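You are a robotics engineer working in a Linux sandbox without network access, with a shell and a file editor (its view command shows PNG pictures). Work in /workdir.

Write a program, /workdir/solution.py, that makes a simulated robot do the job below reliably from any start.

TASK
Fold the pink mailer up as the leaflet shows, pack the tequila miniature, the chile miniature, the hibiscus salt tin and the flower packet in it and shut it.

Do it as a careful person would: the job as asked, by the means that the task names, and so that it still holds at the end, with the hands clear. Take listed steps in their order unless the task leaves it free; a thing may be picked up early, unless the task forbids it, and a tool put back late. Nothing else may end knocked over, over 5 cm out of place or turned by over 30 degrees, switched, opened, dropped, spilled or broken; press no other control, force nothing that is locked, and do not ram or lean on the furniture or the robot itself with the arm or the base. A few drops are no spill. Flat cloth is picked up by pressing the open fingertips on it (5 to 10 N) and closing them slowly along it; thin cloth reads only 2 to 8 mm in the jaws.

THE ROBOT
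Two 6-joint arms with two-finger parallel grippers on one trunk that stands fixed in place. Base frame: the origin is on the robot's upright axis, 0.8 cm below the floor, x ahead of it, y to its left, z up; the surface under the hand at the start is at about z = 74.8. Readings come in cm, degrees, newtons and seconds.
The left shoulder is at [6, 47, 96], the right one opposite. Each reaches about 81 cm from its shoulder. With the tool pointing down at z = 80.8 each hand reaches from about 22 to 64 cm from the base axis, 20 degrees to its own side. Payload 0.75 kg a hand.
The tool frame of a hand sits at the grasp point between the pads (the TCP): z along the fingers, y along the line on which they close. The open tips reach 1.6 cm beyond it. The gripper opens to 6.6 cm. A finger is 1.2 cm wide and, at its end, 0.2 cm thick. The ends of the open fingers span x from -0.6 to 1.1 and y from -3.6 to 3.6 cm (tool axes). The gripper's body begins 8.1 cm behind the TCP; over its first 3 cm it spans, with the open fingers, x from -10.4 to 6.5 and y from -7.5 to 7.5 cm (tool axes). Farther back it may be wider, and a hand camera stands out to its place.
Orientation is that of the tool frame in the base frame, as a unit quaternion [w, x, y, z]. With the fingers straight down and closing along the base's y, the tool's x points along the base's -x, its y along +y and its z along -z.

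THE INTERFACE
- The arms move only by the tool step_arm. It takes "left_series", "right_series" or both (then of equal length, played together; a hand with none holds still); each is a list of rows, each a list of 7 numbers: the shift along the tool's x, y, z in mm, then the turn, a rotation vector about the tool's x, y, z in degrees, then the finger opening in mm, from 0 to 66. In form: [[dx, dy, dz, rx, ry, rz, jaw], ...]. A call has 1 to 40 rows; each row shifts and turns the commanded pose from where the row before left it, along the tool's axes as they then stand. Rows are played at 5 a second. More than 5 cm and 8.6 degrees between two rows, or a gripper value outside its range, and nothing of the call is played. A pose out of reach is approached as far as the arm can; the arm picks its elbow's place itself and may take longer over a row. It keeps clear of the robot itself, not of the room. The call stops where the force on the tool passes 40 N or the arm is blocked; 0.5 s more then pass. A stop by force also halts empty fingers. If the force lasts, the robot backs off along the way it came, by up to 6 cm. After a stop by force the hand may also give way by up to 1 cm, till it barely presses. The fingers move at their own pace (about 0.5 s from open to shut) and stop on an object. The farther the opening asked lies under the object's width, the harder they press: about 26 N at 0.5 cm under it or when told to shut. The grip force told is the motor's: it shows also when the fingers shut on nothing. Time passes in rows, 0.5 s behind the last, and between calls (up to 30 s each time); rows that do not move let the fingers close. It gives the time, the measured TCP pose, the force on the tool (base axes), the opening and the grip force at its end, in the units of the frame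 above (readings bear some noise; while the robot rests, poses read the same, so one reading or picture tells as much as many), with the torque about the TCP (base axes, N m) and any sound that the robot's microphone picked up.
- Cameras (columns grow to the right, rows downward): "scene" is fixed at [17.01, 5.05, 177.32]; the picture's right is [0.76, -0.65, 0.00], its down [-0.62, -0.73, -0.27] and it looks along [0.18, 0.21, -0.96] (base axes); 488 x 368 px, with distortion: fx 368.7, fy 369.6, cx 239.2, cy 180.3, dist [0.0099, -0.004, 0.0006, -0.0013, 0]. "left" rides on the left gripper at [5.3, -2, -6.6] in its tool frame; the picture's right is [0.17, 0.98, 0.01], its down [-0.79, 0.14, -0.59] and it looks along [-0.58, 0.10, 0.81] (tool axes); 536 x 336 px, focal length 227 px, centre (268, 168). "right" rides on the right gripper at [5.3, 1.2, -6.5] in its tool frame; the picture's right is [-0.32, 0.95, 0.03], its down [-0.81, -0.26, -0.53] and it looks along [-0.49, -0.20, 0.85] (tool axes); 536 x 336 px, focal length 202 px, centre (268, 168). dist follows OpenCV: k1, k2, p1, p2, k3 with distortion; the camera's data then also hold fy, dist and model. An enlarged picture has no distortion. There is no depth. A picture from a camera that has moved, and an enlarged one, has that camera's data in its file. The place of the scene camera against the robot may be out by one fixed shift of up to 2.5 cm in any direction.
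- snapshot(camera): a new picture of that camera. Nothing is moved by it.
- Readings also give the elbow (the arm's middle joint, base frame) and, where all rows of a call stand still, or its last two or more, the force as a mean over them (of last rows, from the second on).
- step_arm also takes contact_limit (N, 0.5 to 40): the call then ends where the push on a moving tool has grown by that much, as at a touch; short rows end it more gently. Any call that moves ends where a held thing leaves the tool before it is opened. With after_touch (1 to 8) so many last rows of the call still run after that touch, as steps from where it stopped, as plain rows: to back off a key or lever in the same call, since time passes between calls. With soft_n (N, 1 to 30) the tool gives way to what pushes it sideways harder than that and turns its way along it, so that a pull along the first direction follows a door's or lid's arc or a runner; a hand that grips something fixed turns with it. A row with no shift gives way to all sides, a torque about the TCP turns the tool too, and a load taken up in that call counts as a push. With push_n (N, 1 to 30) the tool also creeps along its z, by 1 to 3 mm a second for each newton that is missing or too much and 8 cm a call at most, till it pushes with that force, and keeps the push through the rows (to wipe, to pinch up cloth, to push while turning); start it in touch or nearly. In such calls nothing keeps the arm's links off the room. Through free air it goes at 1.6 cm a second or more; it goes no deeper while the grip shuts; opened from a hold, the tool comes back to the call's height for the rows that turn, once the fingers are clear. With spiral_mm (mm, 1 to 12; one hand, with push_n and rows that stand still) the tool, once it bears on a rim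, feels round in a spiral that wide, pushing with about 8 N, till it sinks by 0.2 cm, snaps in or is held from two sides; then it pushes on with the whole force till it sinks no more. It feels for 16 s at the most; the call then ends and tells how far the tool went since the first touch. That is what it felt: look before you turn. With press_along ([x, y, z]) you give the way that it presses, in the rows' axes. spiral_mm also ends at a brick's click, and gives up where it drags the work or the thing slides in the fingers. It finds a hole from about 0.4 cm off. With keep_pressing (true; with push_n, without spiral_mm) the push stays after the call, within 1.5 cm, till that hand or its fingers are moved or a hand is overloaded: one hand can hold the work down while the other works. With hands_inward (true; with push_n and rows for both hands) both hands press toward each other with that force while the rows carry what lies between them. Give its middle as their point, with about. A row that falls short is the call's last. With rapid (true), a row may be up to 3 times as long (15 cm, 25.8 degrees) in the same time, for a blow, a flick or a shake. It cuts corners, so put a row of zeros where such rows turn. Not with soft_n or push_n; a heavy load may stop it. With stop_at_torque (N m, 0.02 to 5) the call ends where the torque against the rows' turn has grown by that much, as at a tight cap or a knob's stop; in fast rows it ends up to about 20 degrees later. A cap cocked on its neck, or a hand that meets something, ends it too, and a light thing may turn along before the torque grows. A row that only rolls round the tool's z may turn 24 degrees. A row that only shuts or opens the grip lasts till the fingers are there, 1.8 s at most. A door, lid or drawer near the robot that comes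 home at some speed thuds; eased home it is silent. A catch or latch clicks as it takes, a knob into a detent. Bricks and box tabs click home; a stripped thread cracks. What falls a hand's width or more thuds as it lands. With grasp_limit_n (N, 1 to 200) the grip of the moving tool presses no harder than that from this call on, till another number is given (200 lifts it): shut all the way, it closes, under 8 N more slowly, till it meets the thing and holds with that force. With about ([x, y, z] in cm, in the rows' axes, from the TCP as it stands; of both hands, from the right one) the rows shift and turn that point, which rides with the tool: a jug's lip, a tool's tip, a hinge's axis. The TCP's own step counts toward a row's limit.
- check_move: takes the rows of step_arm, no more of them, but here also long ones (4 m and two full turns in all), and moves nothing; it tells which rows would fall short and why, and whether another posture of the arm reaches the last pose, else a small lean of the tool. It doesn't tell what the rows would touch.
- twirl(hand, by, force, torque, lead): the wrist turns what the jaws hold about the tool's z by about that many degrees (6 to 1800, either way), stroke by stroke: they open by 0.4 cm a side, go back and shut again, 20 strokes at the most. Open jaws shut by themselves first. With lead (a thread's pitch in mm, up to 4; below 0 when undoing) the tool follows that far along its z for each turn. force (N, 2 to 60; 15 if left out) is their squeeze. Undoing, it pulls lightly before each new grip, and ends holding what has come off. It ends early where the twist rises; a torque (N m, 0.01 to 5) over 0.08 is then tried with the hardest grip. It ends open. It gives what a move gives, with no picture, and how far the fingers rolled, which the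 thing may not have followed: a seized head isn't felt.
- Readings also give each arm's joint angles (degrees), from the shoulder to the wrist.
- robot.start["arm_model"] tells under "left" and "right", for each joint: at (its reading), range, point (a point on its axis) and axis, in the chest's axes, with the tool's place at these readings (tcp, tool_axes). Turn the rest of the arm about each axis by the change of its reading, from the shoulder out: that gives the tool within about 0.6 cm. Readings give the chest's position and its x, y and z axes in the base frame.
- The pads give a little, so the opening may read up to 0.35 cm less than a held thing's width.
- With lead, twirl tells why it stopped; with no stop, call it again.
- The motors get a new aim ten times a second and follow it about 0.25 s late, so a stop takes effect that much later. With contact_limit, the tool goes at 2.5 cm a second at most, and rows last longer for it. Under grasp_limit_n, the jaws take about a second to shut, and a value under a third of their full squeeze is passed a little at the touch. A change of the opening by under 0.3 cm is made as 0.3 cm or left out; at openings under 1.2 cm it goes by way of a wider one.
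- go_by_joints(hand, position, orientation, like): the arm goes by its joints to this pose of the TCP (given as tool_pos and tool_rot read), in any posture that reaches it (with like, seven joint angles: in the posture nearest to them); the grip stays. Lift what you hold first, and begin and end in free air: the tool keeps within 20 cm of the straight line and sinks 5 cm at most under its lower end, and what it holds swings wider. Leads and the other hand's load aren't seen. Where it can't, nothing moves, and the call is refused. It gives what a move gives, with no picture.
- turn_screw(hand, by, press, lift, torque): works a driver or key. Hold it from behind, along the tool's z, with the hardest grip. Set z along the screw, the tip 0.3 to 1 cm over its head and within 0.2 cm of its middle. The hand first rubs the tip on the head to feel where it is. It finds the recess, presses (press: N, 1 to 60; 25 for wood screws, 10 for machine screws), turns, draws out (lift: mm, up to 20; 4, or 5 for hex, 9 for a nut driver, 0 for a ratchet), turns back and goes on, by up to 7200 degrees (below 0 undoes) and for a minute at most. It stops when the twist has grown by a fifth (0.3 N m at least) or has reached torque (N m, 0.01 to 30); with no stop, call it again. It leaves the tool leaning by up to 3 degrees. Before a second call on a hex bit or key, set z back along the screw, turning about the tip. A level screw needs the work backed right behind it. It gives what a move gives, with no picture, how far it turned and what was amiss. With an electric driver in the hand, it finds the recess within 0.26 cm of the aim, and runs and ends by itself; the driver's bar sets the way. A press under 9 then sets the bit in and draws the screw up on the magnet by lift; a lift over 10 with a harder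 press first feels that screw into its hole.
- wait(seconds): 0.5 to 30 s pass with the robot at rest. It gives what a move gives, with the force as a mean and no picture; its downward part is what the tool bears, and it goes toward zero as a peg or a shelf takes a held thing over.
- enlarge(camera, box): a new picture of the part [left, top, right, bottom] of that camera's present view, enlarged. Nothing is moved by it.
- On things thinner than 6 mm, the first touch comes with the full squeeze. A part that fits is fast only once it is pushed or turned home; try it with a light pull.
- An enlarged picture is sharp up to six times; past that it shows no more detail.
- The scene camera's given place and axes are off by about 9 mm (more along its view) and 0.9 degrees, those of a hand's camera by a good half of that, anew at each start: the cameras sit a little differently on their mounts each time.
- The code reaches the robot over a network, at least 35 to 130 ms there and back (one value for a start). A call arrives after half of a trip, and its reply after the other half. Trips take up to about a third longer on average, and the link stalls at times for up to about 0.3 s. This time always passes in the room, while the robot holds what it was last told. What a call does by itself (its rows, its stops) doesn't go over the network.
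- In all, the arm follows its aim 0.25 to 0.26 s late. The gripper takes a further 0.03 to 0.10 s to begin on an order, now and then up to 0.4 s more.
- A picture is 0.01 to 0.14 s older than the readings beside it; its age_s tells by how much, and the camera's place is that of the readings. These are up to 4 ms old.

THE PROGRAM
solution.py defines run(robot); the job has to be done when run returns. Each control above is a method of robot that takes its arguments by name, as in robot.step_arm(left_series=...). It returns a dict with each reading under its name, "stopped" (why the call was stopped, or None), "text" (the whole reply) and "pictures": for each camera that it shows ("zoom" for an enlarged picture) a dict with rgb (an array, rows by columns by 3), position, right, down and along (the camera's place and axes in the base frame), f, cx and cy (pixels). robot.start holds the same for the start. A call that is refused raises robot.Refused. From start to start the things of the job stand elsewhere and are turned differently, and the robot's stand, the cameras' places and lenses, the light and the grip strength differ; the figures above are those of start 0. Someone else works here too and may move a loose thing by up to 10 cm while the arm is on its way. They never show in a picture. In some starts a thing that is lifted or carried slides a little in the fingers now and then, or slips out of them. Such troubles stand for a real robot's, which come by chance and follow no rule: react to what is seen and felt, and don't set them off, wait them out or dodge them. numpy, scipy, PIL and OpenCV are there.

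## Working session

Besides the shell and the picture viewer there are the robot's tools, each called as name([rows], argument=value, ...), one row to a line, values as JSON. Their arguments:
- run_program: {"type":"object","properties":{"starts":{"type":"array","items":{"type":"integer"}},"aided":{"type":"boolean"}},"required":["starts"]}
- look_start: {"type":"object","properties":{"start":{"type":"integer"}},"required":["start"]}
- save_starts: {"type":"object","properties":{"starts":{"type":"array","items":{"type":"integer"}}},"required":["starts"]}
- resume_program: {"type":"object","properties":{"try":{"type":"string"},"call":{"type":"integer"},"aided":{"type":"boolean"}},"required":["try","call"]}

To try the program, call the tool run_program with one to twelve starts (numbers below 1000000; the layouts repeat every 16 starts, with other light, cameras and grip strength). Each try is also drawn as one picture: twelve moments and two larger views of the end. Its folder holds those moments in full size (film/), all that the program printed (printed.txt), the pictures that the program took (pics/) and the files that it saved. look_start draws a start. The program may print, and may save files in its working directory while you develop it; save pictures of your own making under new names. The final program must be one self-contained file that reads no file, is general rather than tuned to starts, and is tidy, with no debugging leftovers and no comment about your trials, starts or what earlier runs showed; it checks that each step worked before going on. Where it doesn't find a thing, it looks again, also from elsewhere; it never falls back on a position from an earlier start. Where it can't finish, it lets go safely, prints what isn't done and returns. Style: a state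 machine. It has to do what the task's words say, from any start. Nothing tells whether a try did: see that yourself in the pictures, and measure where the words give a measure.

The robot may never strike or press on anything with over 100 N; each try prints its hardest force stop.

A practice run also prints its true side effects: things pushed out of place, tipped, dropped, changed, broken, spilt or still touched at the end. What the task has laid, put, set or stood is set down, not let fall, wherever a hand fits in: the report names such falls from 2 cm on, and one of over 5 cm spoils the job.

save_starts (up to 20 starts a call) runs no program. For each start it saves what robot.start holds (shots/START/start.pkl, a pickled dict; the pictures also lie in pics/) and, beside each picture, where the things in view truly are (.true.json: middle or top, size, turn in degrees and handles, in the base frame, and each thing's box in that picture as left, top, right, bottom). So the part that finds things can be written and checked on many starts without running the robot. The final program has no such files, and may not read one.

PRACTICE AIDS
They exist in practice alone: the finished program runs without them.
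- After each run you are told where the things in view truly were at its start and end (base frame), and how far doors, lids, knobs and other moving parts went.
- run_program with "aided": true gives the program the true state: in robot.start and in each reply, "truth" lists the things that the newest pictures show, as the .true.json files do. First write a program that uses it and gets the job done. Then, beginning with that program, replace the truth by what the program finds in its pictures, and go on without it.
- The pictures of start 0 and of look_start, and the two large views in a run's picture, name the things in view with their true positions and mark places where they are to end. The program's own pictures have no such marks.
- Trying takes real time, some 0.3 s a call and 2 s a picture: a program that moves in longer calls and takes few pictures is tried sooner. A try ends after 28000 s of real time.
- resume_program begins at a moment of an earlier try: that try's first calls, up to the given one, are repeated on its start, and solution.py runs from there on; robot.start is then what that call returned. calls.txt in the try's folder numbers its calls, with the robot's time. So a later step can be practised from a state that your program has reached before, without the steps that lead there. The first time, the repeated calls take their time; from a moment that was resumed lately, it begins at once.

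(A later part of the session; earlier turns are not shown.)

```bash
cd /workdir && cat src/40_hands.py src/42_sight.py
```

```text
# ---------------------------------------------------------------- moving about the mailer

class Hands(Body):
    """Moves in the mailer's frame.

    A key is (x, y, z, azimuth, elevation, roll, opening) and maybe a force to push with.
    It is written for the right hand and mirrored for the left."""

    def other(self, arm):
        return self.left if arm is self.right else self.right

    def gaps(self, arm, q, jaw):
        """The room between each ball of the arm and each kind of obstacle."""
        centres, radii = arm.balls(q, jaw)
        other = self.other(arm)
        theirs, their_radii = other.balls(other.goal, other.jaw)
        gaps = {'hand': (norm(centres[:, None] - theirs, axis=2) - their_radii).min(1),
                'own arm': np.r_[(norm(centres[:-LIMBS, None] - arm.stem(q), axis=2) - STEM).min(1), np.full(LIMBS, 99)],
                'mailer': self.box.distances(centres).min(0), 'table': centres[:, 2] - self.table}
        gaps['room'] = self.room.distances(centres)
        for item in self.items:
            if item.loose:
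                gaps[item.name] = item.distances(centres)
        return {name: gap - radii for name, gap in gaps.items()}

    def clearance(self, arm, q, jaw):
        return min(gap.min() for gap in self.gaps(arm, q, jaw).values())

    def ease(self, arm, T):
        """How far the arm would be from the room and the other arm with its tip at T; -9 out of reach."""
        q = arm.solve(T)
        gaps = {} if q is None else self.gaps(arm, q, 4)
        return min(1.4 * gaps['room'].min(), gaps['hand'].min(), q[2] / 5, q[4] / 3.7) if gaps else -9

    def route(self, arm, q, jaw):
        """Rows to the joint angles q that keep clear of everything known."""
        ends = (arm.goal, q)
        spare = [min(2.5, self.clearance(arm, end, jaw)) - 0.3 for end in ends]

        def length(way):
            return abs(np.diff(way, axis=0) * [1.2, 1.2, 1, 0.5, 0.5, 0.4]).max(1)

        def lack(way):
            marks = np.r_[0, np.cumsum(length(way) + 1e-6)]
            worst = 0
            for s in np.arange(1, marks[-1], 2.0):
                at = vec(*(np.interp(s, marks, joint) for joint in np.transpose(way)))
                wanted = min(2.5, spare[0] + 0.1 * s, spare[1] + 0.1 * (marks[-1] - s))
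                worst = max(worst, wanted - self.clearance(arm, at, jaw), 0.03 * (min(12, abs(q[4]), abs(arm.goal[4])) - abs(at[4])))
                if worst > best[0]:
                    break
            return worst

        def exits(end):
            T = arm.chain.fk(end)
            home = unit((arm.shoulder - T[:3, 3]) * [1, 1, 0])
            tries = [arm.chain.ik(shifted(T, by), end) for by in (5 * Z, -6 * T[:3, 2], 12 * Z, -14 * T[:3, 2], 8 * Z + 10 * home, 22 * Z + 5 * home)]
            return [[]] + [[at] for at, miss in tries if miss < 1]

        middles = [[], [REST[arm.hand]], [np.r_[REST[arm.hand][:5], (arm.goal[5] + q[5]) / 2]],
                   [np.r_[REST[arm.hand][:5], arm.goal[5]], np.r_[REST[arm.hand][:5], q[5]]]]
        outs, ins = exits(arm.goal), exits(q)
        best = (np.inf, None)
        for way in sorted(([arm.goal] + a + m + b + [q] for a in outs for m in middles for b in ins), key=lambda way: length(way).sum()):
            best = min(best, (lack(way), way), key=lambda pair: pair[0])
            if best[0] == 0:
                break
        if best[0] > 2:
            raise Trouble('the %s hand finds no clear way' % arm.hand)
        rows = []
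        for at in best[1][1:]:
            rows = arm.swing(at, jaw, rows)
        return rows + rows[-1:]

    def travel(self, arm, T, jaw=None):
        self.play({arm: self.route(arm, arm.reach(T), arm.jaw if jaw is None else jaw)})

    def park(self, *arms):
        for arm in arms or self.arms:
            if not arm.parked:
                self.play({arm: self.route(arm, np.r_[REST[arm.hand][:5], arm.goal[5]], arm.jaw)})

    def place_of(self, arm, key, finger=0):
        """The tip pose of a key; finger -1 or 1 puts the tip of that finger (by the tool's y) on its point."""
        x, y, z, azimuth, elevation, roll, jaw = key[:7]
        R = pointing(90 + arm.side * (azimuth - 90), elevation, arm.side * roll)
        return self.box.place @ pose((arm.side * x, y, z), R) @ pose(-Y * arm.side * finger * (jaw / 2 + 0.2))

    def tip_of(self, arm, finger=0):
        """Where a fingertip is, in the axes of the keys."""
        return apply(inv(self.box.place) @ arm.tip, Y * arm.side * finger * (arm.opening / 2 + 0.2)) * [arm.side, 1, 1]

    def go(self, arm, key, finger=0):
        self.travel(arm, self.place_of(arm, key, finger), key[6])

    def rows(self, arm, keys, finger=0, step=1.0):
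        keys = np.array([(*key, 0, 0, 0)[:10] for key in keys], float)
        axes = self.box.place[:3, :3] * [arm.side, 1, 1]
        rows = arm.line([self.place_of(arm, keys[0], finger)], keys[0, 6], step, push=axes @ keys[0, 7:])
        for a, b in zip(keys, keys[1:]):
            count = max(1, math.ceil(max(norm(b[:3] - a[:3]) / step, abs(b[3:6] - a[3:6]).max() / 6, abs(b[6] - a[6]) / 0.7)))
            for key in np.linspace(a, b, count + 1)[1:]:
                rows = arm.line([self.place_of(arm, key, finger)], key[6], 3 * step, 8, rows, axes @ key[7:])
        return rows

    def trace(self, arm, *keys, finger=0, step=1.0, **options):
        """Lead a fingertip through keys."""
        self.play({arm: self.rows(arm, keys, finger, step)}, **options)

    def hold(self, arm, x, y, attitude, force=17, jaw=6.0, brace=0):
        """Press the flat card onto the table with both fingertips, braced against a push from its front."""
        self.go(arm, (x, y, 2, *attitude, jaw))
        self.trace(arm, (x, y, 0.5, *attitude, jaw))
        self.settle(arm)
        pushes = [(0, -2), (0, -4), (0, -4), (0, -4), (0, -force / 2), (0, -force), (-brace, -force)]
        self.trace(arm, *[(x, y, 0.1, *attitude, jaw, 0, *push) for push in pushes], step=0.2)
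        arm.stay()

    def let_go(self, arm, up=2.0):
        self.relax(arm)
        self.move(arm, shifted(arm.aim, up * Z))

    def pinch(self, arm, T, jaw):
        """Take card between the fingers, coming along them."""
        self.travel(arm, T @ pose(-5 * Z), jaw)
        self.move(arm, T)
        self.settle(arm)
        self.grip(arm, 0)
        note('  pinch', arm.opening)
        if not 0.08 < arm.opening < 1.3:
            raise Trouble('the %s hand has missed the card' % arm.hand)

    def anchor(self, arm, key, jaw=3):
        """Take a wall and press the mailer onto the table by it."""
        self.pinch(arm, self.place_of(arm, key), jaw)
        self.move(arm, arm.aim, push=-8 * Z)
        arm.stay()

    def unpinch(self, arm, jaw=3, back=5):
        self.relax(arm)
        self.grip(arm, jaw, grasp_limit_n=200)
        self.move(arm, arm.aim @ pose(-back * Z))

    def on_panel(self, arm, name, angles, point, z, x):
        """A tip pose that rides with a panel, given on the flat blank by its point and its z and x axes."""
        mirror = vec(arm.side, 1, 1)
        z, x = mirror * z, mirror * x
        return self.box.bent(angles).frames[name] @ pose(mirror * point, np.c_[x, np.cross(z, x), z])

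    def scoop(self, arm, crease, length, attitude, jaw, angle, force, lift):
        """Bend up a flat panel by pushing on its cut edge with a fingertip, first on the table and then along its arc."""
        azimuth, finger = attitude[0], -np.sign(attitude[2]) * (jaw > 0)
        way = vec(cos(azimuth), sin(azimuth), 0)
        edge = vec(*crease, 0) - length * way

        def key(inward, z, push=0, press=0, lean=0):
            return (*(edge + inward * way + z * Z), *(attitude - lean * Y), jaw, *(push * way - press * Z))

        def arc(a):
            push = np.interp(a, (25, 45), (force, min(force, 12)))
            return key(length * (1 - cos(a)), length * sin(a) - CARD, push * cos(a) + lift * sin(a), push * sin(a) - lift * cos(a), max(0, a - 15) / 3)

        def tip():
            p = self.tip_of(arm, finger) - edge
            return vec(p @ way, p[2])

        self.go(arm, key(-0.6, 2), finger)
        inward = -0.55
        for _ in range(3):
            self.trace(arm, key(inward, 0.4), finger=finger)
            self.settle(arm)
            for depth in (-0.3, -0.45, -0.6):
                self.trace(arm, key(inward, depth), finger=finger, step=0.2)
                note('  land', tip())
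                if tip()[1] < -0.1 or tip()[0] > -0.25:
                    break
            if tip()[0] < -0.25:
                break
            inward -= tip()[0] + 0.6
        for ease in (0, 0.1, 0.2, 0.3):
            self.trace(arm, key(0, depth + ease, 5 + 8 * ease, 2), finger=finger)
            note('  edge', tip())
            if tip()[0] > -0.15:
                break
        self.trace(arm, key(0, depth, 5, 7), finger=finger)
        note('  seat', tip())
        arm.ground = np.clip(tip()[1] + CARD, 0, 0.2)
        rise = [arc(a) for a in np.linspace(0, angle, 10)[1:]]
        self.trace(arm, key(0, depth, force, 4), *rise, finger=finger, step=length / 36)
        note('  up', tip(), norm(tip() - [length, 0]) - length)
        self.trace(arm, rise[-1][:7], key(0, length * sin(angle) - 1, lean=6), key(-1.5, 3), finger=finger)


def behind(crease, azimuth, length, radius, angle, face=0, lift=0.3):
    """Where a fingertip is that pushes a panel, creased on the table, toward azimuth.

    Up to the slope of the finger's face the panel's edge rests on that face; from there on the tip touches."""
    way, steep = vec(cos(azimuth), sin(azimuth), 0), max(angle, face)

    def out(a):
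        return sin(a) * Z - cos(a) * way

    return vec(*crease, -CARD / 2) + length * out(angle) - (length - radius) * out(steep) + lift * out(steep - 90)


def offset(key, *by):
    return np.r_[np.add(key[:3], by), key[3:]]


# ---------------------------------------------------------------- looking

class Sight(Hands):
    """Takes pictures and keeps the mailer, the room and the items up to date."""

    def figure(self, arm=None, q=None):
        """Balls that fill both arms as they stand, or with one of them at q."""
        balls = [a.balls(q, 0) if a is arm else a.balls(a.q + a.offset, a.opening) for a in self.arms]
        return [np.concatenate(part) for part in zip(*balls)]

    def scene_picture(self, points):
        whole = self.robot.start['pictures']['scene']
        at = pixels(whole, apply(inv(self.scene_fix @ camera_pose(whole)), points[:, None] + 4 * np.vstack([np.eye(3), -np.eye(3)])))
        box = np.clip([at.min((0, 1)), at.max((0, 1))], 0, whole['rgb'].shape[1::-1])
        return self.robot.enlarge(camera='scene', box=[int(v) for v in box.ravel()])['pictures']['zoom']

    def scene_view(self, points):
        picture = self.scene_picture(points)
        return View(picture, self.scene_fix @ camera_pose(picture), *self.figure(), self.tone['scene'])

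    def hand_view(self, arm):
        picture = self.picture(arm.hand)
        return View(picture, arm.camera(picture), *self.figure(), self.tone[arm.hand])

    def look(self, loose=(), held=(), slack=1):
        """Measure the mailer afresh, given the angles of creases that are held and the likely ones of those that were let go."""
        box = self.box.bent({**dict(held), **dict(loose)})
        leeway = np.r_[vec(0.5, 0.5, 1.5) * slack, [0.4 if name in self.locked else 8 if name in loose else 1.5 for name in NAMES[1:]]]
        _, share, self.box = track_mailer([self.scene_view(box.corners()), *map(self.hand_view, self.arms)], box, leeway)
        note(share=share)
        if share < 0.3:
            raise Trouble('the mailer does not look as it should')

    def study_blank(self, arm):
        """Fit the flat blank in varied pictures by a hand's camera, and learn the arm's friction on the way."""
        blank, fits, lags = self.box.place, [], []
        for q in viewpoints(arm, self.robot.start['pictures'][arm.hand], blank, 9, lambda q: self.clearance(arm, q, 6.6) > 3):
            rows = self.route(arm, q, arm.jaw)
            before = rows[-4][0] if len(rows) > 3 else arm.goal
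            self.play({arm: rows})
            lags.append((np.sign(q - before) * (abs(q - before) > 0.4), arm.goal - arm.offset + arm.bias + arm.lead * arm.play - arm.q))
            picture = self.picture(arm.hand)
            camera = arm.camera(picture)
            guesses = (blank, *(search_blank(picture, camera, blank[2, 3], near) for near in (blank, None)))
            T, agree, information = max((fit_blank(picture, inv(camera) @ guess) for guess in guesses), key=lambda fit: fit[1])
            if agree >= 60:
                fits.append((arm, arm.q, picture, T, information))
        for j in range(6):
            rows = np.array([(abs(way[j]), way[j], abs(way[j]) * lag[j]) for way, lag in lags] + [(1, 0, arm.bias[j]), (0, 2, 2 * arm.play[j])])
            arm.bias[j], play = np.linalg.lstsq(rows[:, :2], rows[:, 2], rcond=None)[0]
            arm.play[j] = max(0.1, play)
        self.park(arm)
        if len(fits) < 5:
            raise Trouble('the %s camera does not find the mailer' % arm.hand)
        self.tone[arm.hand] = table_tone([fit[2:4] for fit in fits])
        return fits

    def outlooks(self, arm):
        """Postures well clear of everything, each with the eye that the hand's camera has there."""
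        for _ in range(160):
            p = self.rng.uniform((25, 14, 15) if arm is self.left else (25, -18, 15), (50, 48, 25) if arm is self.left else (50, 8, 25)) + self.table * Z
            T = pose(p, pointing(*self.rng.uniform((-50, 58, -165), (50, 100, 165)) + heading(p - arm.shoulder) * X))
            q = arm.solve(T)
            if q is not None and q[4] > 20 and q[2] > 25 and self.clearance(arm, q, 0) > 3:
                yield q, Eye(self.robot.start['pictures'][arm.hand], T @ arm.mount, *self.figure(arm, q))

    def look_over(self, arm, points, count):
        """Views by a hand's camera that show the points from above."""
        options = [(q, eye.worth(points)) for q, eye in self.outlooks(arm)]
        need, chosen, views = np.full(len(points), 0.55), [], []
        for _ in range(min(count, len(options))):
            q, worth = max(options, key=lambda option: np.minimum(option[1], need).sum())
            need = np.maximum(need - worth, 0.1 * need)
            chosen.append(q)
        for q in sorted(chosen, key=lambda q: q[5] * np.sign(-arm.goal[5])):
            self.play({arm: self.route(arm, q, 0)})
            views.append(self.hand_view(arm))
        self.park(arm)
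        return views

    def look_round(self):
        """Views of all the table beside the mailer."""
        points = lattice(np.arange(19, 68, 2.5), np.arange(-26, 62, 2.5), self.table + Item.HEIGHT).reshape(-1, 3)
        points = points[self.box.distances(points).min(0) > 2]
        views = [self.scene_view(points * [1.2, 1.1, 1])]
        for arm in self.arms:
            views += self.look_over(arm, points[arm.side * (points[:, 1] - 14) < 0], 4)
        return views

    def vacant(self, points, items):
        """Which points of the table these items may lie on."""
        free = (self.room.distances(points + 3 * Z) > 1) & (self.room.inland(points) > -1) & (self.box.distances(points + Z).min(0) > 0.5)
        return np.all([free] + [other.distances(points) > 1.3 for other in self.items if other.loose and other not in items], 0)

    def locate(self, views=()):
        """Find the items whose places are not known."""
        lost = [item for item in self.items if item.place is None]
        for attempt in range(3 if lost else 0):
            views = list(views) + (self.look_round() if attempt or not views else [])
            found = find_items(lost, views, flat_pose(42, 18, self.table, 0), (26, 46), self.box, lambda points: self.vacant(points, lost))
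            note('locate', [(item.name[:3], round(float(f[0]), 2), f[1][:2, 3].round(1)) for item, f in zip(lost, found)])
            if min(likeness for likeness, _ in found) > 0.66 - 0.08 * attempt:
                for item, (_, item.place) in zip(lost, found):
                    item.loose = True
                return
        if lost:
            raise Trouble('not found: the ' + ', the '.join(item.name for item in lost))

    def contents(self):
        """The colours inside the open box, where the scene camera sees them."""
        points = apply(self.box.place, INSIDE)
        view = self.scene_view(points)
        return np.where(view.shows(points)[:, None], sample(view.tones, view.pixels(points)[None])[0, :, 1:], np.nan)

    def confirm(self, arm, item, distance, reach=9):
        """Measure the item again by the hand's camera, and make sure that it has not moved."""
        def likely(points):
            return self.vacant(points, [item]) * (1 - 0.2 * ramp(norm(points - before[:3, 3], axis=1), 0.3, 2.3))

        before = item.place
        (likeness, item.place), = find_items([item], [self.hand_view(arm)], before, (reach, reach), self.box, likely)
        if abs(yaw_between(before, item.place)) > 90:
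            item.place = item.place @ flat_pose(0, 0, 0, 180)
        note('  confirm', item.name[:3], float(likeness), untwist(inv(before) @ item.place)[[0, 1, 5]])
        if likeness < 0.45:
            item.place, item.loose = None, False
        if likeness < 0.45 or not close(before, item.place, distance, 20):
            raise Trouble('the %s is not where it was' % item.name)
```

```bash
cd /workdir && cat src/44_porter.py dev/hooks.py dev/common.py; grep -n "note(\|keep(" src/*.py | wc -l
```

```text
# ---------------------------------------------------------------- carrying the items

PACKING_ROLL = -110    # of either wrist, over the box
PACKING_LEANS = [(12, 0), (7, 0), (12, 6), (12, -6)]
ALL_LEANS = [(lean, cant) for lean in (12, 0, -12, 22, -22, 32, -32) for cant in (0, 8, -8)]
STEPS = vec(1.5, 1.5, 1.8, 15)    # the grid (x, y, height, turn) on which a way for an item is sought
MOVES = np.array([(x, y, 0, turn) for x, y, turn in itertools.product((-1, 0, 1), repeat=3)] + [(0, 0, 1, 0), (0, 0, -1, 0)])


def lookout(G):
    """Where a hand stops to look before it goes down to G."""
    return shifted(G, 3 * Z) @ pose((1.5, 0, -5))


class Porter(Sight):
    """Picks the items up and sets them down."""

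    def arm_for(self, item):
        return self.left if item.place[1, 3] > 5 else self.right

    def leeway(self, arm, q, jaw, item):
        """How much room the arm has, the item aside; what is low and well known counts as four times as far."""
        gaps = self.gaps(arm, q, jaw)
        gaps.pop(item.name, None)
        gaps['table'] = gaps['table'][2 * len(FINGER):]
        gaps['mailer'][2 * len(FINGER):] /= 4
        return min(3, *(gap.min() * (1 if name in ('room', 'own arm', 'hand') else 4) for name, gap in gaps.items()))

    def reaches(self, arm, G, jaw, item):
        """The arm's leeway at G and on its way down to it, less if the wrist is wound the wrong way; -9 out of reach."""
        q, room = arm.solve(lookout(G)), 3
        if q is None:
            return -9
        for T in (lookout(G), shifted(G, 5 * Z), shifted(G, 2.5 * Z), G):
            q, miss = arm.chain.ik(T, q)
            if miss > 0.05 or q[1] > 64 or q[2] < 25 or q[4] < 15 or abs(q[5]) > 160:
                return -9
            room = min(room, self.leeway(arm, q, jaw, item))
        return room * (1 - abs(q[5] - PACKING_ROLL) / 600)

    def best_grasp(self, arm, item, place, leans):
        return max(((self.reaches(arm, place @ G, 6.6, item) * (1 - 0.04 * i), G) for i, lean in enumerate(leans) for G in item.grasps(*lean)),
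                   key=lambda option: option[0])

    def room_to_pack(self, item, place):
        """The leeway for taking the item from there once the box stands open at its spot."""
        now, self.box = self.box, Mailer(self.pack_spot, OPEN_BOX)
        room = self.best_grasp(self.arm_for(item), item, place, PACKING_LEANS[:1])[0]
        self.box = now
        return room

    def space(self, item, place):
        """How far the item would be from everything else."""
        points = apply(place, item.outline + 0.3 * Z)
        return min(self.room.distances(points).min(), 3 * self.box.distances(points).min(),
                   *(other.distances(points).min() for other in self.items if other.loose and other is not item))

    def take_up(self, arm, item, G):
        """Grasp the item at G in its frame; gives the grasp as it came out."""
        self.travel(arm, lookout(item.place @ G), 6.6)
        self.confirm(arm, item, 2.5)
        self.move(arm, shifted(item.place @ G, 2.6 * Z))
        self.settle(arm)
        self.confirm(arm, item, 0.9)
        self.move(arm, shifted(item.place @ G, 2.3 * Z), item.place @ G, step=0.8)
        self.grip(arm, 0, grasp_limit_n=item.squeeze)
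        note('  grasp', item.name, arm.opening)
        if abs(arm.opening - item.width + 0.1) > 0.55:
            item.place, item.loose = None, False
            raise Trouble('the %s is not between the fingers' % item.name)
        self.confirm(arm, item, 1.5, reach=1)
        return inv(item.place) @ arm.tip

    def ferry(self, arm, item, G, end, then):
        """Rows that carry the held item to just above end, as low as the way allows, and on through more poses."""
        def room(q):
            return min(self.leeway(arm, q, item.width, item), self.space(item, arm.chain.fk(q) @ inv(G)), (q[4] - 12) / 3)

        def place(node):
            return end @ flat_pose(*(node * STEPS + [0, 0, 1, 0]))

        def offer(cost, node, q, way):
            left = norm([*node[:2], wrap(node[3], 360 / STEPS[3])])
            cost += tolls.get(node, 0)
            heapq.heappush(queue, (cost + 1.5 * left, next(order), cost, node in tolls, node, q, way, left))

        least = min(0.1, room(arm.goal) - 0.3)
        queue, order, tolls, passed = [], itertools.count(), {}, set()
        offer(0, tuple(np.round(np.r_[(inv(end) @ item.place)[:2, 3], 0, yaw_between(end, item.place)] / STEPS)), arm.goal, [])
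        while queue and len(tolls) < 9000:
            _, _, cost, paid, node, q, way, left = heapq.heappop(queue)
            if node not in tolls:
                q, miss = arm.chain.ik(place(node) @ G, q)
                spare = room(q) - 20 * miss
                tolls[node] = 6 * max(0, 2 - spare) ** 2
                if spare < least and way:
                    passed.add(node)
            if not paid:
                offer(cost, node, q, way)
            elif node not in passed:
                passed.add(node)
                if left == 0:
                    way = np.array([*way, node])
                    poses = [shifted(item.place, Z)] + [place(node) for node in (way[1:] + way[:-1]) / 2]
                    return arm.line([T @ G for T in then], step=1.2, after=arm.line([T @ G for T in poses], step=2.2, turn=8))
                for step in MOVES:
                    near = tuple(node + step)
                    if near not in passed and near[2] in (0, 1):
                        offer(cost + norm(step) + near[2], near, q, way + [node])
        raise Trouble('there is no clear way for the ' + item.name)

    def set_down(self, arm, item, G, rows, end, jaw):
        """Carry the item by the rows, which end above end, and lower it there."""
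        item.place, item.loose, self.load = None, False, arm
        self.play({arm: rows})
        self.settle(arm)
        self.move(arm, shifted(end @ G, -0.1 * Z), step=0.3)
        note('  down', arm.opening, untwist(inv(end) @ arm.tip @ inv(G)))
        if self.dropped():
            raise Trouble('the %s has slipped out' % item.name)
        item.place, self.load = end, None
        self.grip(arm, jaw, grasp_limit_n=200)

    def unload(self, arm):
        """Bring an item whose carrying was cut short down to the table, if it is still held."""
        self.load = None
        x, y, z = self.tip_of(arm)
        if arm.opening > 0.8 and not (self.box.holds(arm.aim) and z < 5 and self.box.angles['front wall'] > 45):
            clear = shifted(arm.aim, self.box.place[:3, 0] * arm.side * max(0, 17 - x) * (z > 5))
            self.move(arm, clear, shifted(clear, (0.3 - z) * Z), step=0.6)

    def free_spot(self, arm, item, G, busy):
        """The nearest pose for the item that is off the busy points and easy to take it from."""
        points = lattice(np.arange(22, 60, 1.5), np.arange(-26, 58, 1.5), self.table).reshape(-1, 3)
        points = points[(self.room.distances(points) > 3.5) & (self.room.inland(points) > 3) & (norm(points - arm.shoulder, axis=1) < 68)]
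        points = [p for p in sorted(points, key=lambda p: norm(p - item.place[:3, 3])) if norm(busy - p, axis=1).min() > 3.6]
        for margin, ease in ((3, 1.8), (2.3, 0.9), (1.6, 0.6)):
            for p in points:
                for turn in (0, 30, -30, 60, -60, 90, -90):
                    place = pose(p, rot(Z * turn) @ item.place[:3, :3])
                    if (min(item.distances(busy, place).min(), self.space(item, place)) > margin and self.reaches(arm, place @ G, 6.6, item) > 0.6
                            and self.room_to_pack(item, place) > ease):
                        return place
        raise Trouble('there is no free spot for the ' + item.name)

    def set_aside(self, item, busy):
        arm = self.arm_for(item)
        self.park(self.other(arm))
        room, G = self.best_grasp(arm, item, item.place, ALL_LEANS)
        note('aside', item.name, untwist(item.place)[[0, 1, 5]], room)
        if room < 0.3:
            return self.rake(arm, item)
        end = self.free_spot(arm, item, G, busy)
        note('  to', untwist(end)[[0, 1, 5]])
        G = self.take_up(arm, item, G)
        self.set_down(arm, item, G, self.ferry(arm, item, G, end, [shifted(end, 0.8 * Z)]), end, 6.6)
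        item.loose = True
        self.move(arm, shifted(arm.aim, 5 * Z))
        self.confirm(arm, item, 2)

    def rake(self, arm, item):
        """Draw an item that cannot be grasped into the open, with the fingertips pressed on its top."""
        presses = [pose(item.HEIGHT * Z - 0.7 * X, pointing(azimuth, elevation, roll))
                   for elevation in (80, 68, 56) for azimuth in range(0, 360, 45) for roll in (0, 180)]
        G = max(presses, key=lambda G: self.reaches(arm, item.place @ G, 2, item))
        ends = [shifted(item.place, 5 * vec(cos(a), sin(a), 0)) for a in range(0, 360, 30)]
        end = max(ends, key=lambda T: min(self.space(item, T), self.room.inland(T[:3, 3]), self.reaches(arm, T @ G, 2, item))
                  + self.best_grasp(arm, item, T, ALL_LEANS[:3])[0])
        note('  rake', self.reaches(arm, item.place @ G, 2, item), end[:2, 3])
        if self.reaches(arm, item.place @ G, 2, item) < 0:
            raise Trouble('the %s is out of reach' % item.name)
        self.travel(arm, lookout(item.place @ G), 6.6)
        self.confirm(arm, item, 2.5)
        self.move(arm, shifted(item.place @ G, Z), jaw=2)
        self.settle(arm)
        self.move(arm, item.place @ G, step=0.3, push=-3 * Z)
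        self.move(arm, end @ G, step=0.5, push=-4 * Z)
        item.place = end
        self.let_go(arm)
        self.move(arm, lookout(end @ G), jaw=6.6)
        self.confirm(arm, item, 2.5)

# ---- development only
import pickle, os, time, traceback, glob
np.set_printoptions(precision=2,suppress=True,linewidth=220)
_OUT=None; LOG=[]; DRY=False
def note(*a,share=None):
    global _OUT,SHARE
    if share is not None: SHARE=share; return
    if _OUT is None: _OUT=open('out.txt','w')
    print(*[round(x,2) if isinstance(x,float) else x for x in a],file=_OUT,flush=True)
class Spy:
    def __init__(s,robot): s.r=robot; s.start=robot.start; s.Refused=robot.Refused; s.n=0; s.truth={}; s.fresh={}; s.clock=0; s.tag=''; s.job=None; s.eat(robot.start)
    def eat(s,r):
        s.clock=r.get('clock',s.clock); s.fresh={t['name'].replace('pink mailer ',''):t for t in r.get('truth') or []}; s.truth.update(s.fresh)
    def __getattr__(s,name):
        def call(**k):
            s.n+=1; r=getattr(s.r,name)(**k); s.eat(r)
            for l in r['text'].split('\n'):
                if ('reach' in l or not l.startswith(('left','right','clock','chest','stops so','hardest'))) and name not in('snapshot','enlarge','check_move') : note('   >>',s.n,l)
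            for c,p in (r.get('pictures') or {}).items():
                j=s.job; cam=k.get('camera',c)
                LOG.append(dict(tag=f'{s.tag} #{s.n}',cam=cam,pic=p,truth=dict(s.fresh),box=(j.box.place,dict(j.box.angles)) if hasattr(j,'box') else None,fix=getattr(j,'scene_fix',None),
                   arms={a.hand:dict(q=a.q+a.offset,tip=a.tip,opening=a.opening,camera=a.camera(p) if a.hand==cam else None) for a in j.arms}))
            return r
        return call
def short(n): return ''.join(w[0] for w in n.split()).upper() if n!='lid' else 'LID'
def angles(j): return ' '.join(f"{short(n)}={t['now']:.0f}" for n,t in sorted(j.robot.fresh.items()) if 'now' in t and abs(t['now'])>=1)
def state(j,tag=''):
    B=inv(j.box.place); t=j.robot.fresh.get('pink mailer')
    note(f'[{j.robot.n} {j.robot.clock:.0f}s] {tag}:',*[f"{a.hand[0]} {apply(B,a.tip[:3,3]).round(1)} e{(B[:3,:3]@(a.tip[:3,3]-a.aim[:3,3])).round(1)}" for a in j.arms if abs(a.goal-REST[a.hand]).max()>8],'|',angles(j),'|',*((t['centre'],t['yaw'],t['tilt']) if t else ()))
def peek(j,tag,cams=('scene',),at=(0,3,4),half=25):
    old=j.robot.tag; j.robot.tag=tag; fresh={}
    for c in cams:
        if c=='scene':
            sc=j.robot.start['pictures']['scene']; C=inv(j.scene_fix@camera_pose(sc)); p=apply(C@j.box.place,at); u=pixels(sc,p); w=half*sc['f']/p[2]
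            j.robot.enlarge(camera='scene',box=[int(v) for v in np.clip([u[0]-w,u[1]-w*.75,u[0]+w,u[1]+w*.75],0,[488,368,488,368])])
        else: j.robot.snapshot(camera=c)
        fresh.update(j.robot.fresh)
    j.robot.fresh=fresh; state(j,tag); j.robot.tag=old
def keep(j,name):
    d=dict(j.__dict__); r=d.pop('robot'); arms=[dict(a.__dict__,chain=None) for a in d.pop('arms')]; d['load']=None; d['worker']=getattr(d.get('worker'),'hand','right'); d.pop('left'); d.pop('right'); d['box']=(j.box.place,j.box.angles); d['items']=[i.__dict__ for i in j.items]; d['room']=j.room.__dict__
    pickle.dump((d,arms,r.start,name),open(f'ck_{r.n}.pkl','wb')); note(f'=== {name} at call {r.n}, {r.clock:.0f}s, cpu {time.process_time():.0f}')
    if name==STOP: raise SystemError('stop')
def old_room(d):
    i=3 if len(d['low'])==4 else 2
    return Room(d['turn'],d['near'],d['right'],d['left'],(heading(d['axes'][i][:,0]),d['low'][i,0],d['high'][i,0]))
def restore(robot,path):
    d,arms,start,name=pickle.load(open(path,'rb')); now=robot.start; robot.start=start; robot.n=int(path.split('_')[-1][:-4])
    j=Job(robot); j.__dict__.update(d); j.box=Mailer(*j.box) if isinstance(j.box,tuple) else Mailer(j.box)
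    j.room=old_room(d['room']); j.items=things()
    for i,s in zip(j.items,d['items']): i.__dict__.update(s)
    for a,s in zip(j.arms,arms):
        s.pop('chain'); a.__dict__.update(s)
        if 'duty' not in s and a.push[2]<-5: a.stay()
    j.worker=getattr(j,d.get('worker','right'))
    if 'locked' not in d: j.locked=[n for h in HANDS if j.box.angles[h+' inner wall']>75 for n in OPEN_BOX if not n.startswith(HANDS[h=='left'])]
    if name!='explore': j.choose_spots()
    return j,name
def run(robot):
    robot=Spy(robot)
    try:
        j,name=restore(robot,RESUME) if RESUME else (Job(robot),'calibrate')
        robot.job=j; experiment(j,name)
    except Exception: note(traceback.format_exc())
    finally:
        for e in LOG: e['pic']=dict(e['pic'])
        pickle.dump(LOG,open('log.pkl','wb')); pickle.dump(MOT,open('mot.pkl','wb'))
PIV={'front wall':(0,-5.9),'back wall':(0,5.9),'left outer wall':(-9.87,0),'right outer wall':(9.87,0)}
FLAT={'left wall top':(-15.93,0),'right wall top':(15.93,0),'left inner wall':(-16.62,0),'right inner wall':(16.62,0)}
def true_box(T):
    m=T['pink mailer']; P=[((0,0),m['centre'])]+[(p,T[n]['pivot']) for n,p in PIV.items() if n in T]
    P+=[(p,T[n]['pivot']) for n,p in FLAT.items() if n in T and T[n]['pivot'][2]<m['centre'][2]+.6]
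    ax=[(n,heading(T[n]['axis'])) for n in T if 'axis' in T[n] and (n in PIV or n in FLAT or n in('lid','tuck flap'))]
    def f(x):
        B=flat_pose(x[0],x[1],0,x[2])
        return np.r_[np.concatenate([(apply(B,(*a,0))-b)[:2] for a,b in P])/.03,(x[2]-m['yaw'])/.3,[wrap(x[2]-h,90)/.3 for n,h in ax[:1]]]
    x=least_squares(f,[*m['centre'][:2],m['yaw']]).x
    return flat_pose(x[0],x[1],0,x[2])
def see_truth(j,tag='see',cams=('scene',)):
    peek(j,tag,cams); T=true_box(j.robot.fresh)
    if not hasattr(j,'bridge'): j.bridge=j.box.place@inv(T)
    j.box=j.box.moved(j.bridge@T).bent({n:t['now'] for n,t in j.robot.fresh.items() if 'now' in t})
def closeup(j,arm,finger,tag,half=26):
    if DRY: return
    p=j.robot.start['pictures'][arm.hand]; u=pixels(p,apply(inv(arm.mount@twist(arm.mount_error)),Y*arm.side*finger*(arm.opening/2+.2)))
    j.robot.tag=tag; j.robot.enlarge(camera=arm.hand,box=[int(v) for v in (u[0]-half*1.4,u[1]-half,u[0]+half*1.4,u[1]+half)])

MOT=[]
_take=Body.take
def take(self,reply):
    q0=[a.q for a in self.arms]; _take(self,reply)
    MOT.append([dict(n=self.robot.n,q0=p,q=a.q,cmd=a.chain.ik(a.told@Chain.TIP,a.q)[0],goal=a.goal-a.offset,lead=a.lead,bias=a.bias,play=a.play,push=a.push,force=a.force,torque=reply[a.hand+'_torque']) for a,p in zip(self.arms,q0)])
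Body.take=take
_look=Sight.look
def look(j,loose=(),held=(),slack=1):
    named={**dict(held),**dict(loose)}
    if DRY: j.box=j.box.bent(named); return
    import sys; tag=sys._getframe(1).f_code.co_name; j.robot.tag=tag; n0=len(LOG); was=j.box; j.box=j.box.bent(named)
    try: _look(j,loose,held,slack)
    finally:
        j.robot.tag=''; fresh={}; err=''; A=j.box.angles
        for e in LOG[n0:]: fresh.update(e['truth']); e.update(look=n0,moved=dict(loose),slack=slack,locked=list(j.locked),fit=(j.box.place,dict(A)))
        if 'pink mailer' in fresh:
            T=true_box(fresh)
            if not hasattr(j,'bridge'): j.bridge=was.place@inv(T)
            j.real={**getattr(j,'real',was.angles),**{n:t['now'] for n,t in fresh.items() if 'now' in t}}
            for e in LOG[n0:]: e.update(true=(j.bridge@T,dict(j.real)))
            e=untwist(inv(j.bridge@T)@j.box.place); err=f'| err {e[0]:+.2f} {e[1]:+.2f} {e[5]:+.1f} '+' '.join(f'{short(n)}{v-j.real[n]:+.0f}' for n,v in A.items() if abs(v-j.real[n])>(3 if n in loose else 6) and n not in j.locked)
        ch=' '.join(f"{short(n)}={v:.0f}" for n,v in A.items() if n in named or abs(v-was.angles[n])>=4)
        note(f'[{j.robot.n}] {tag}:',ch,'|',untwist(inv(was.place)@j.box.place)[[0,1,5]].round(1),f'{SHARE:.2f}',err)
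Job.look=look
STOP=None
def experiment(j,name):
    j.work(globals().get('FIRST') or name)
32
```

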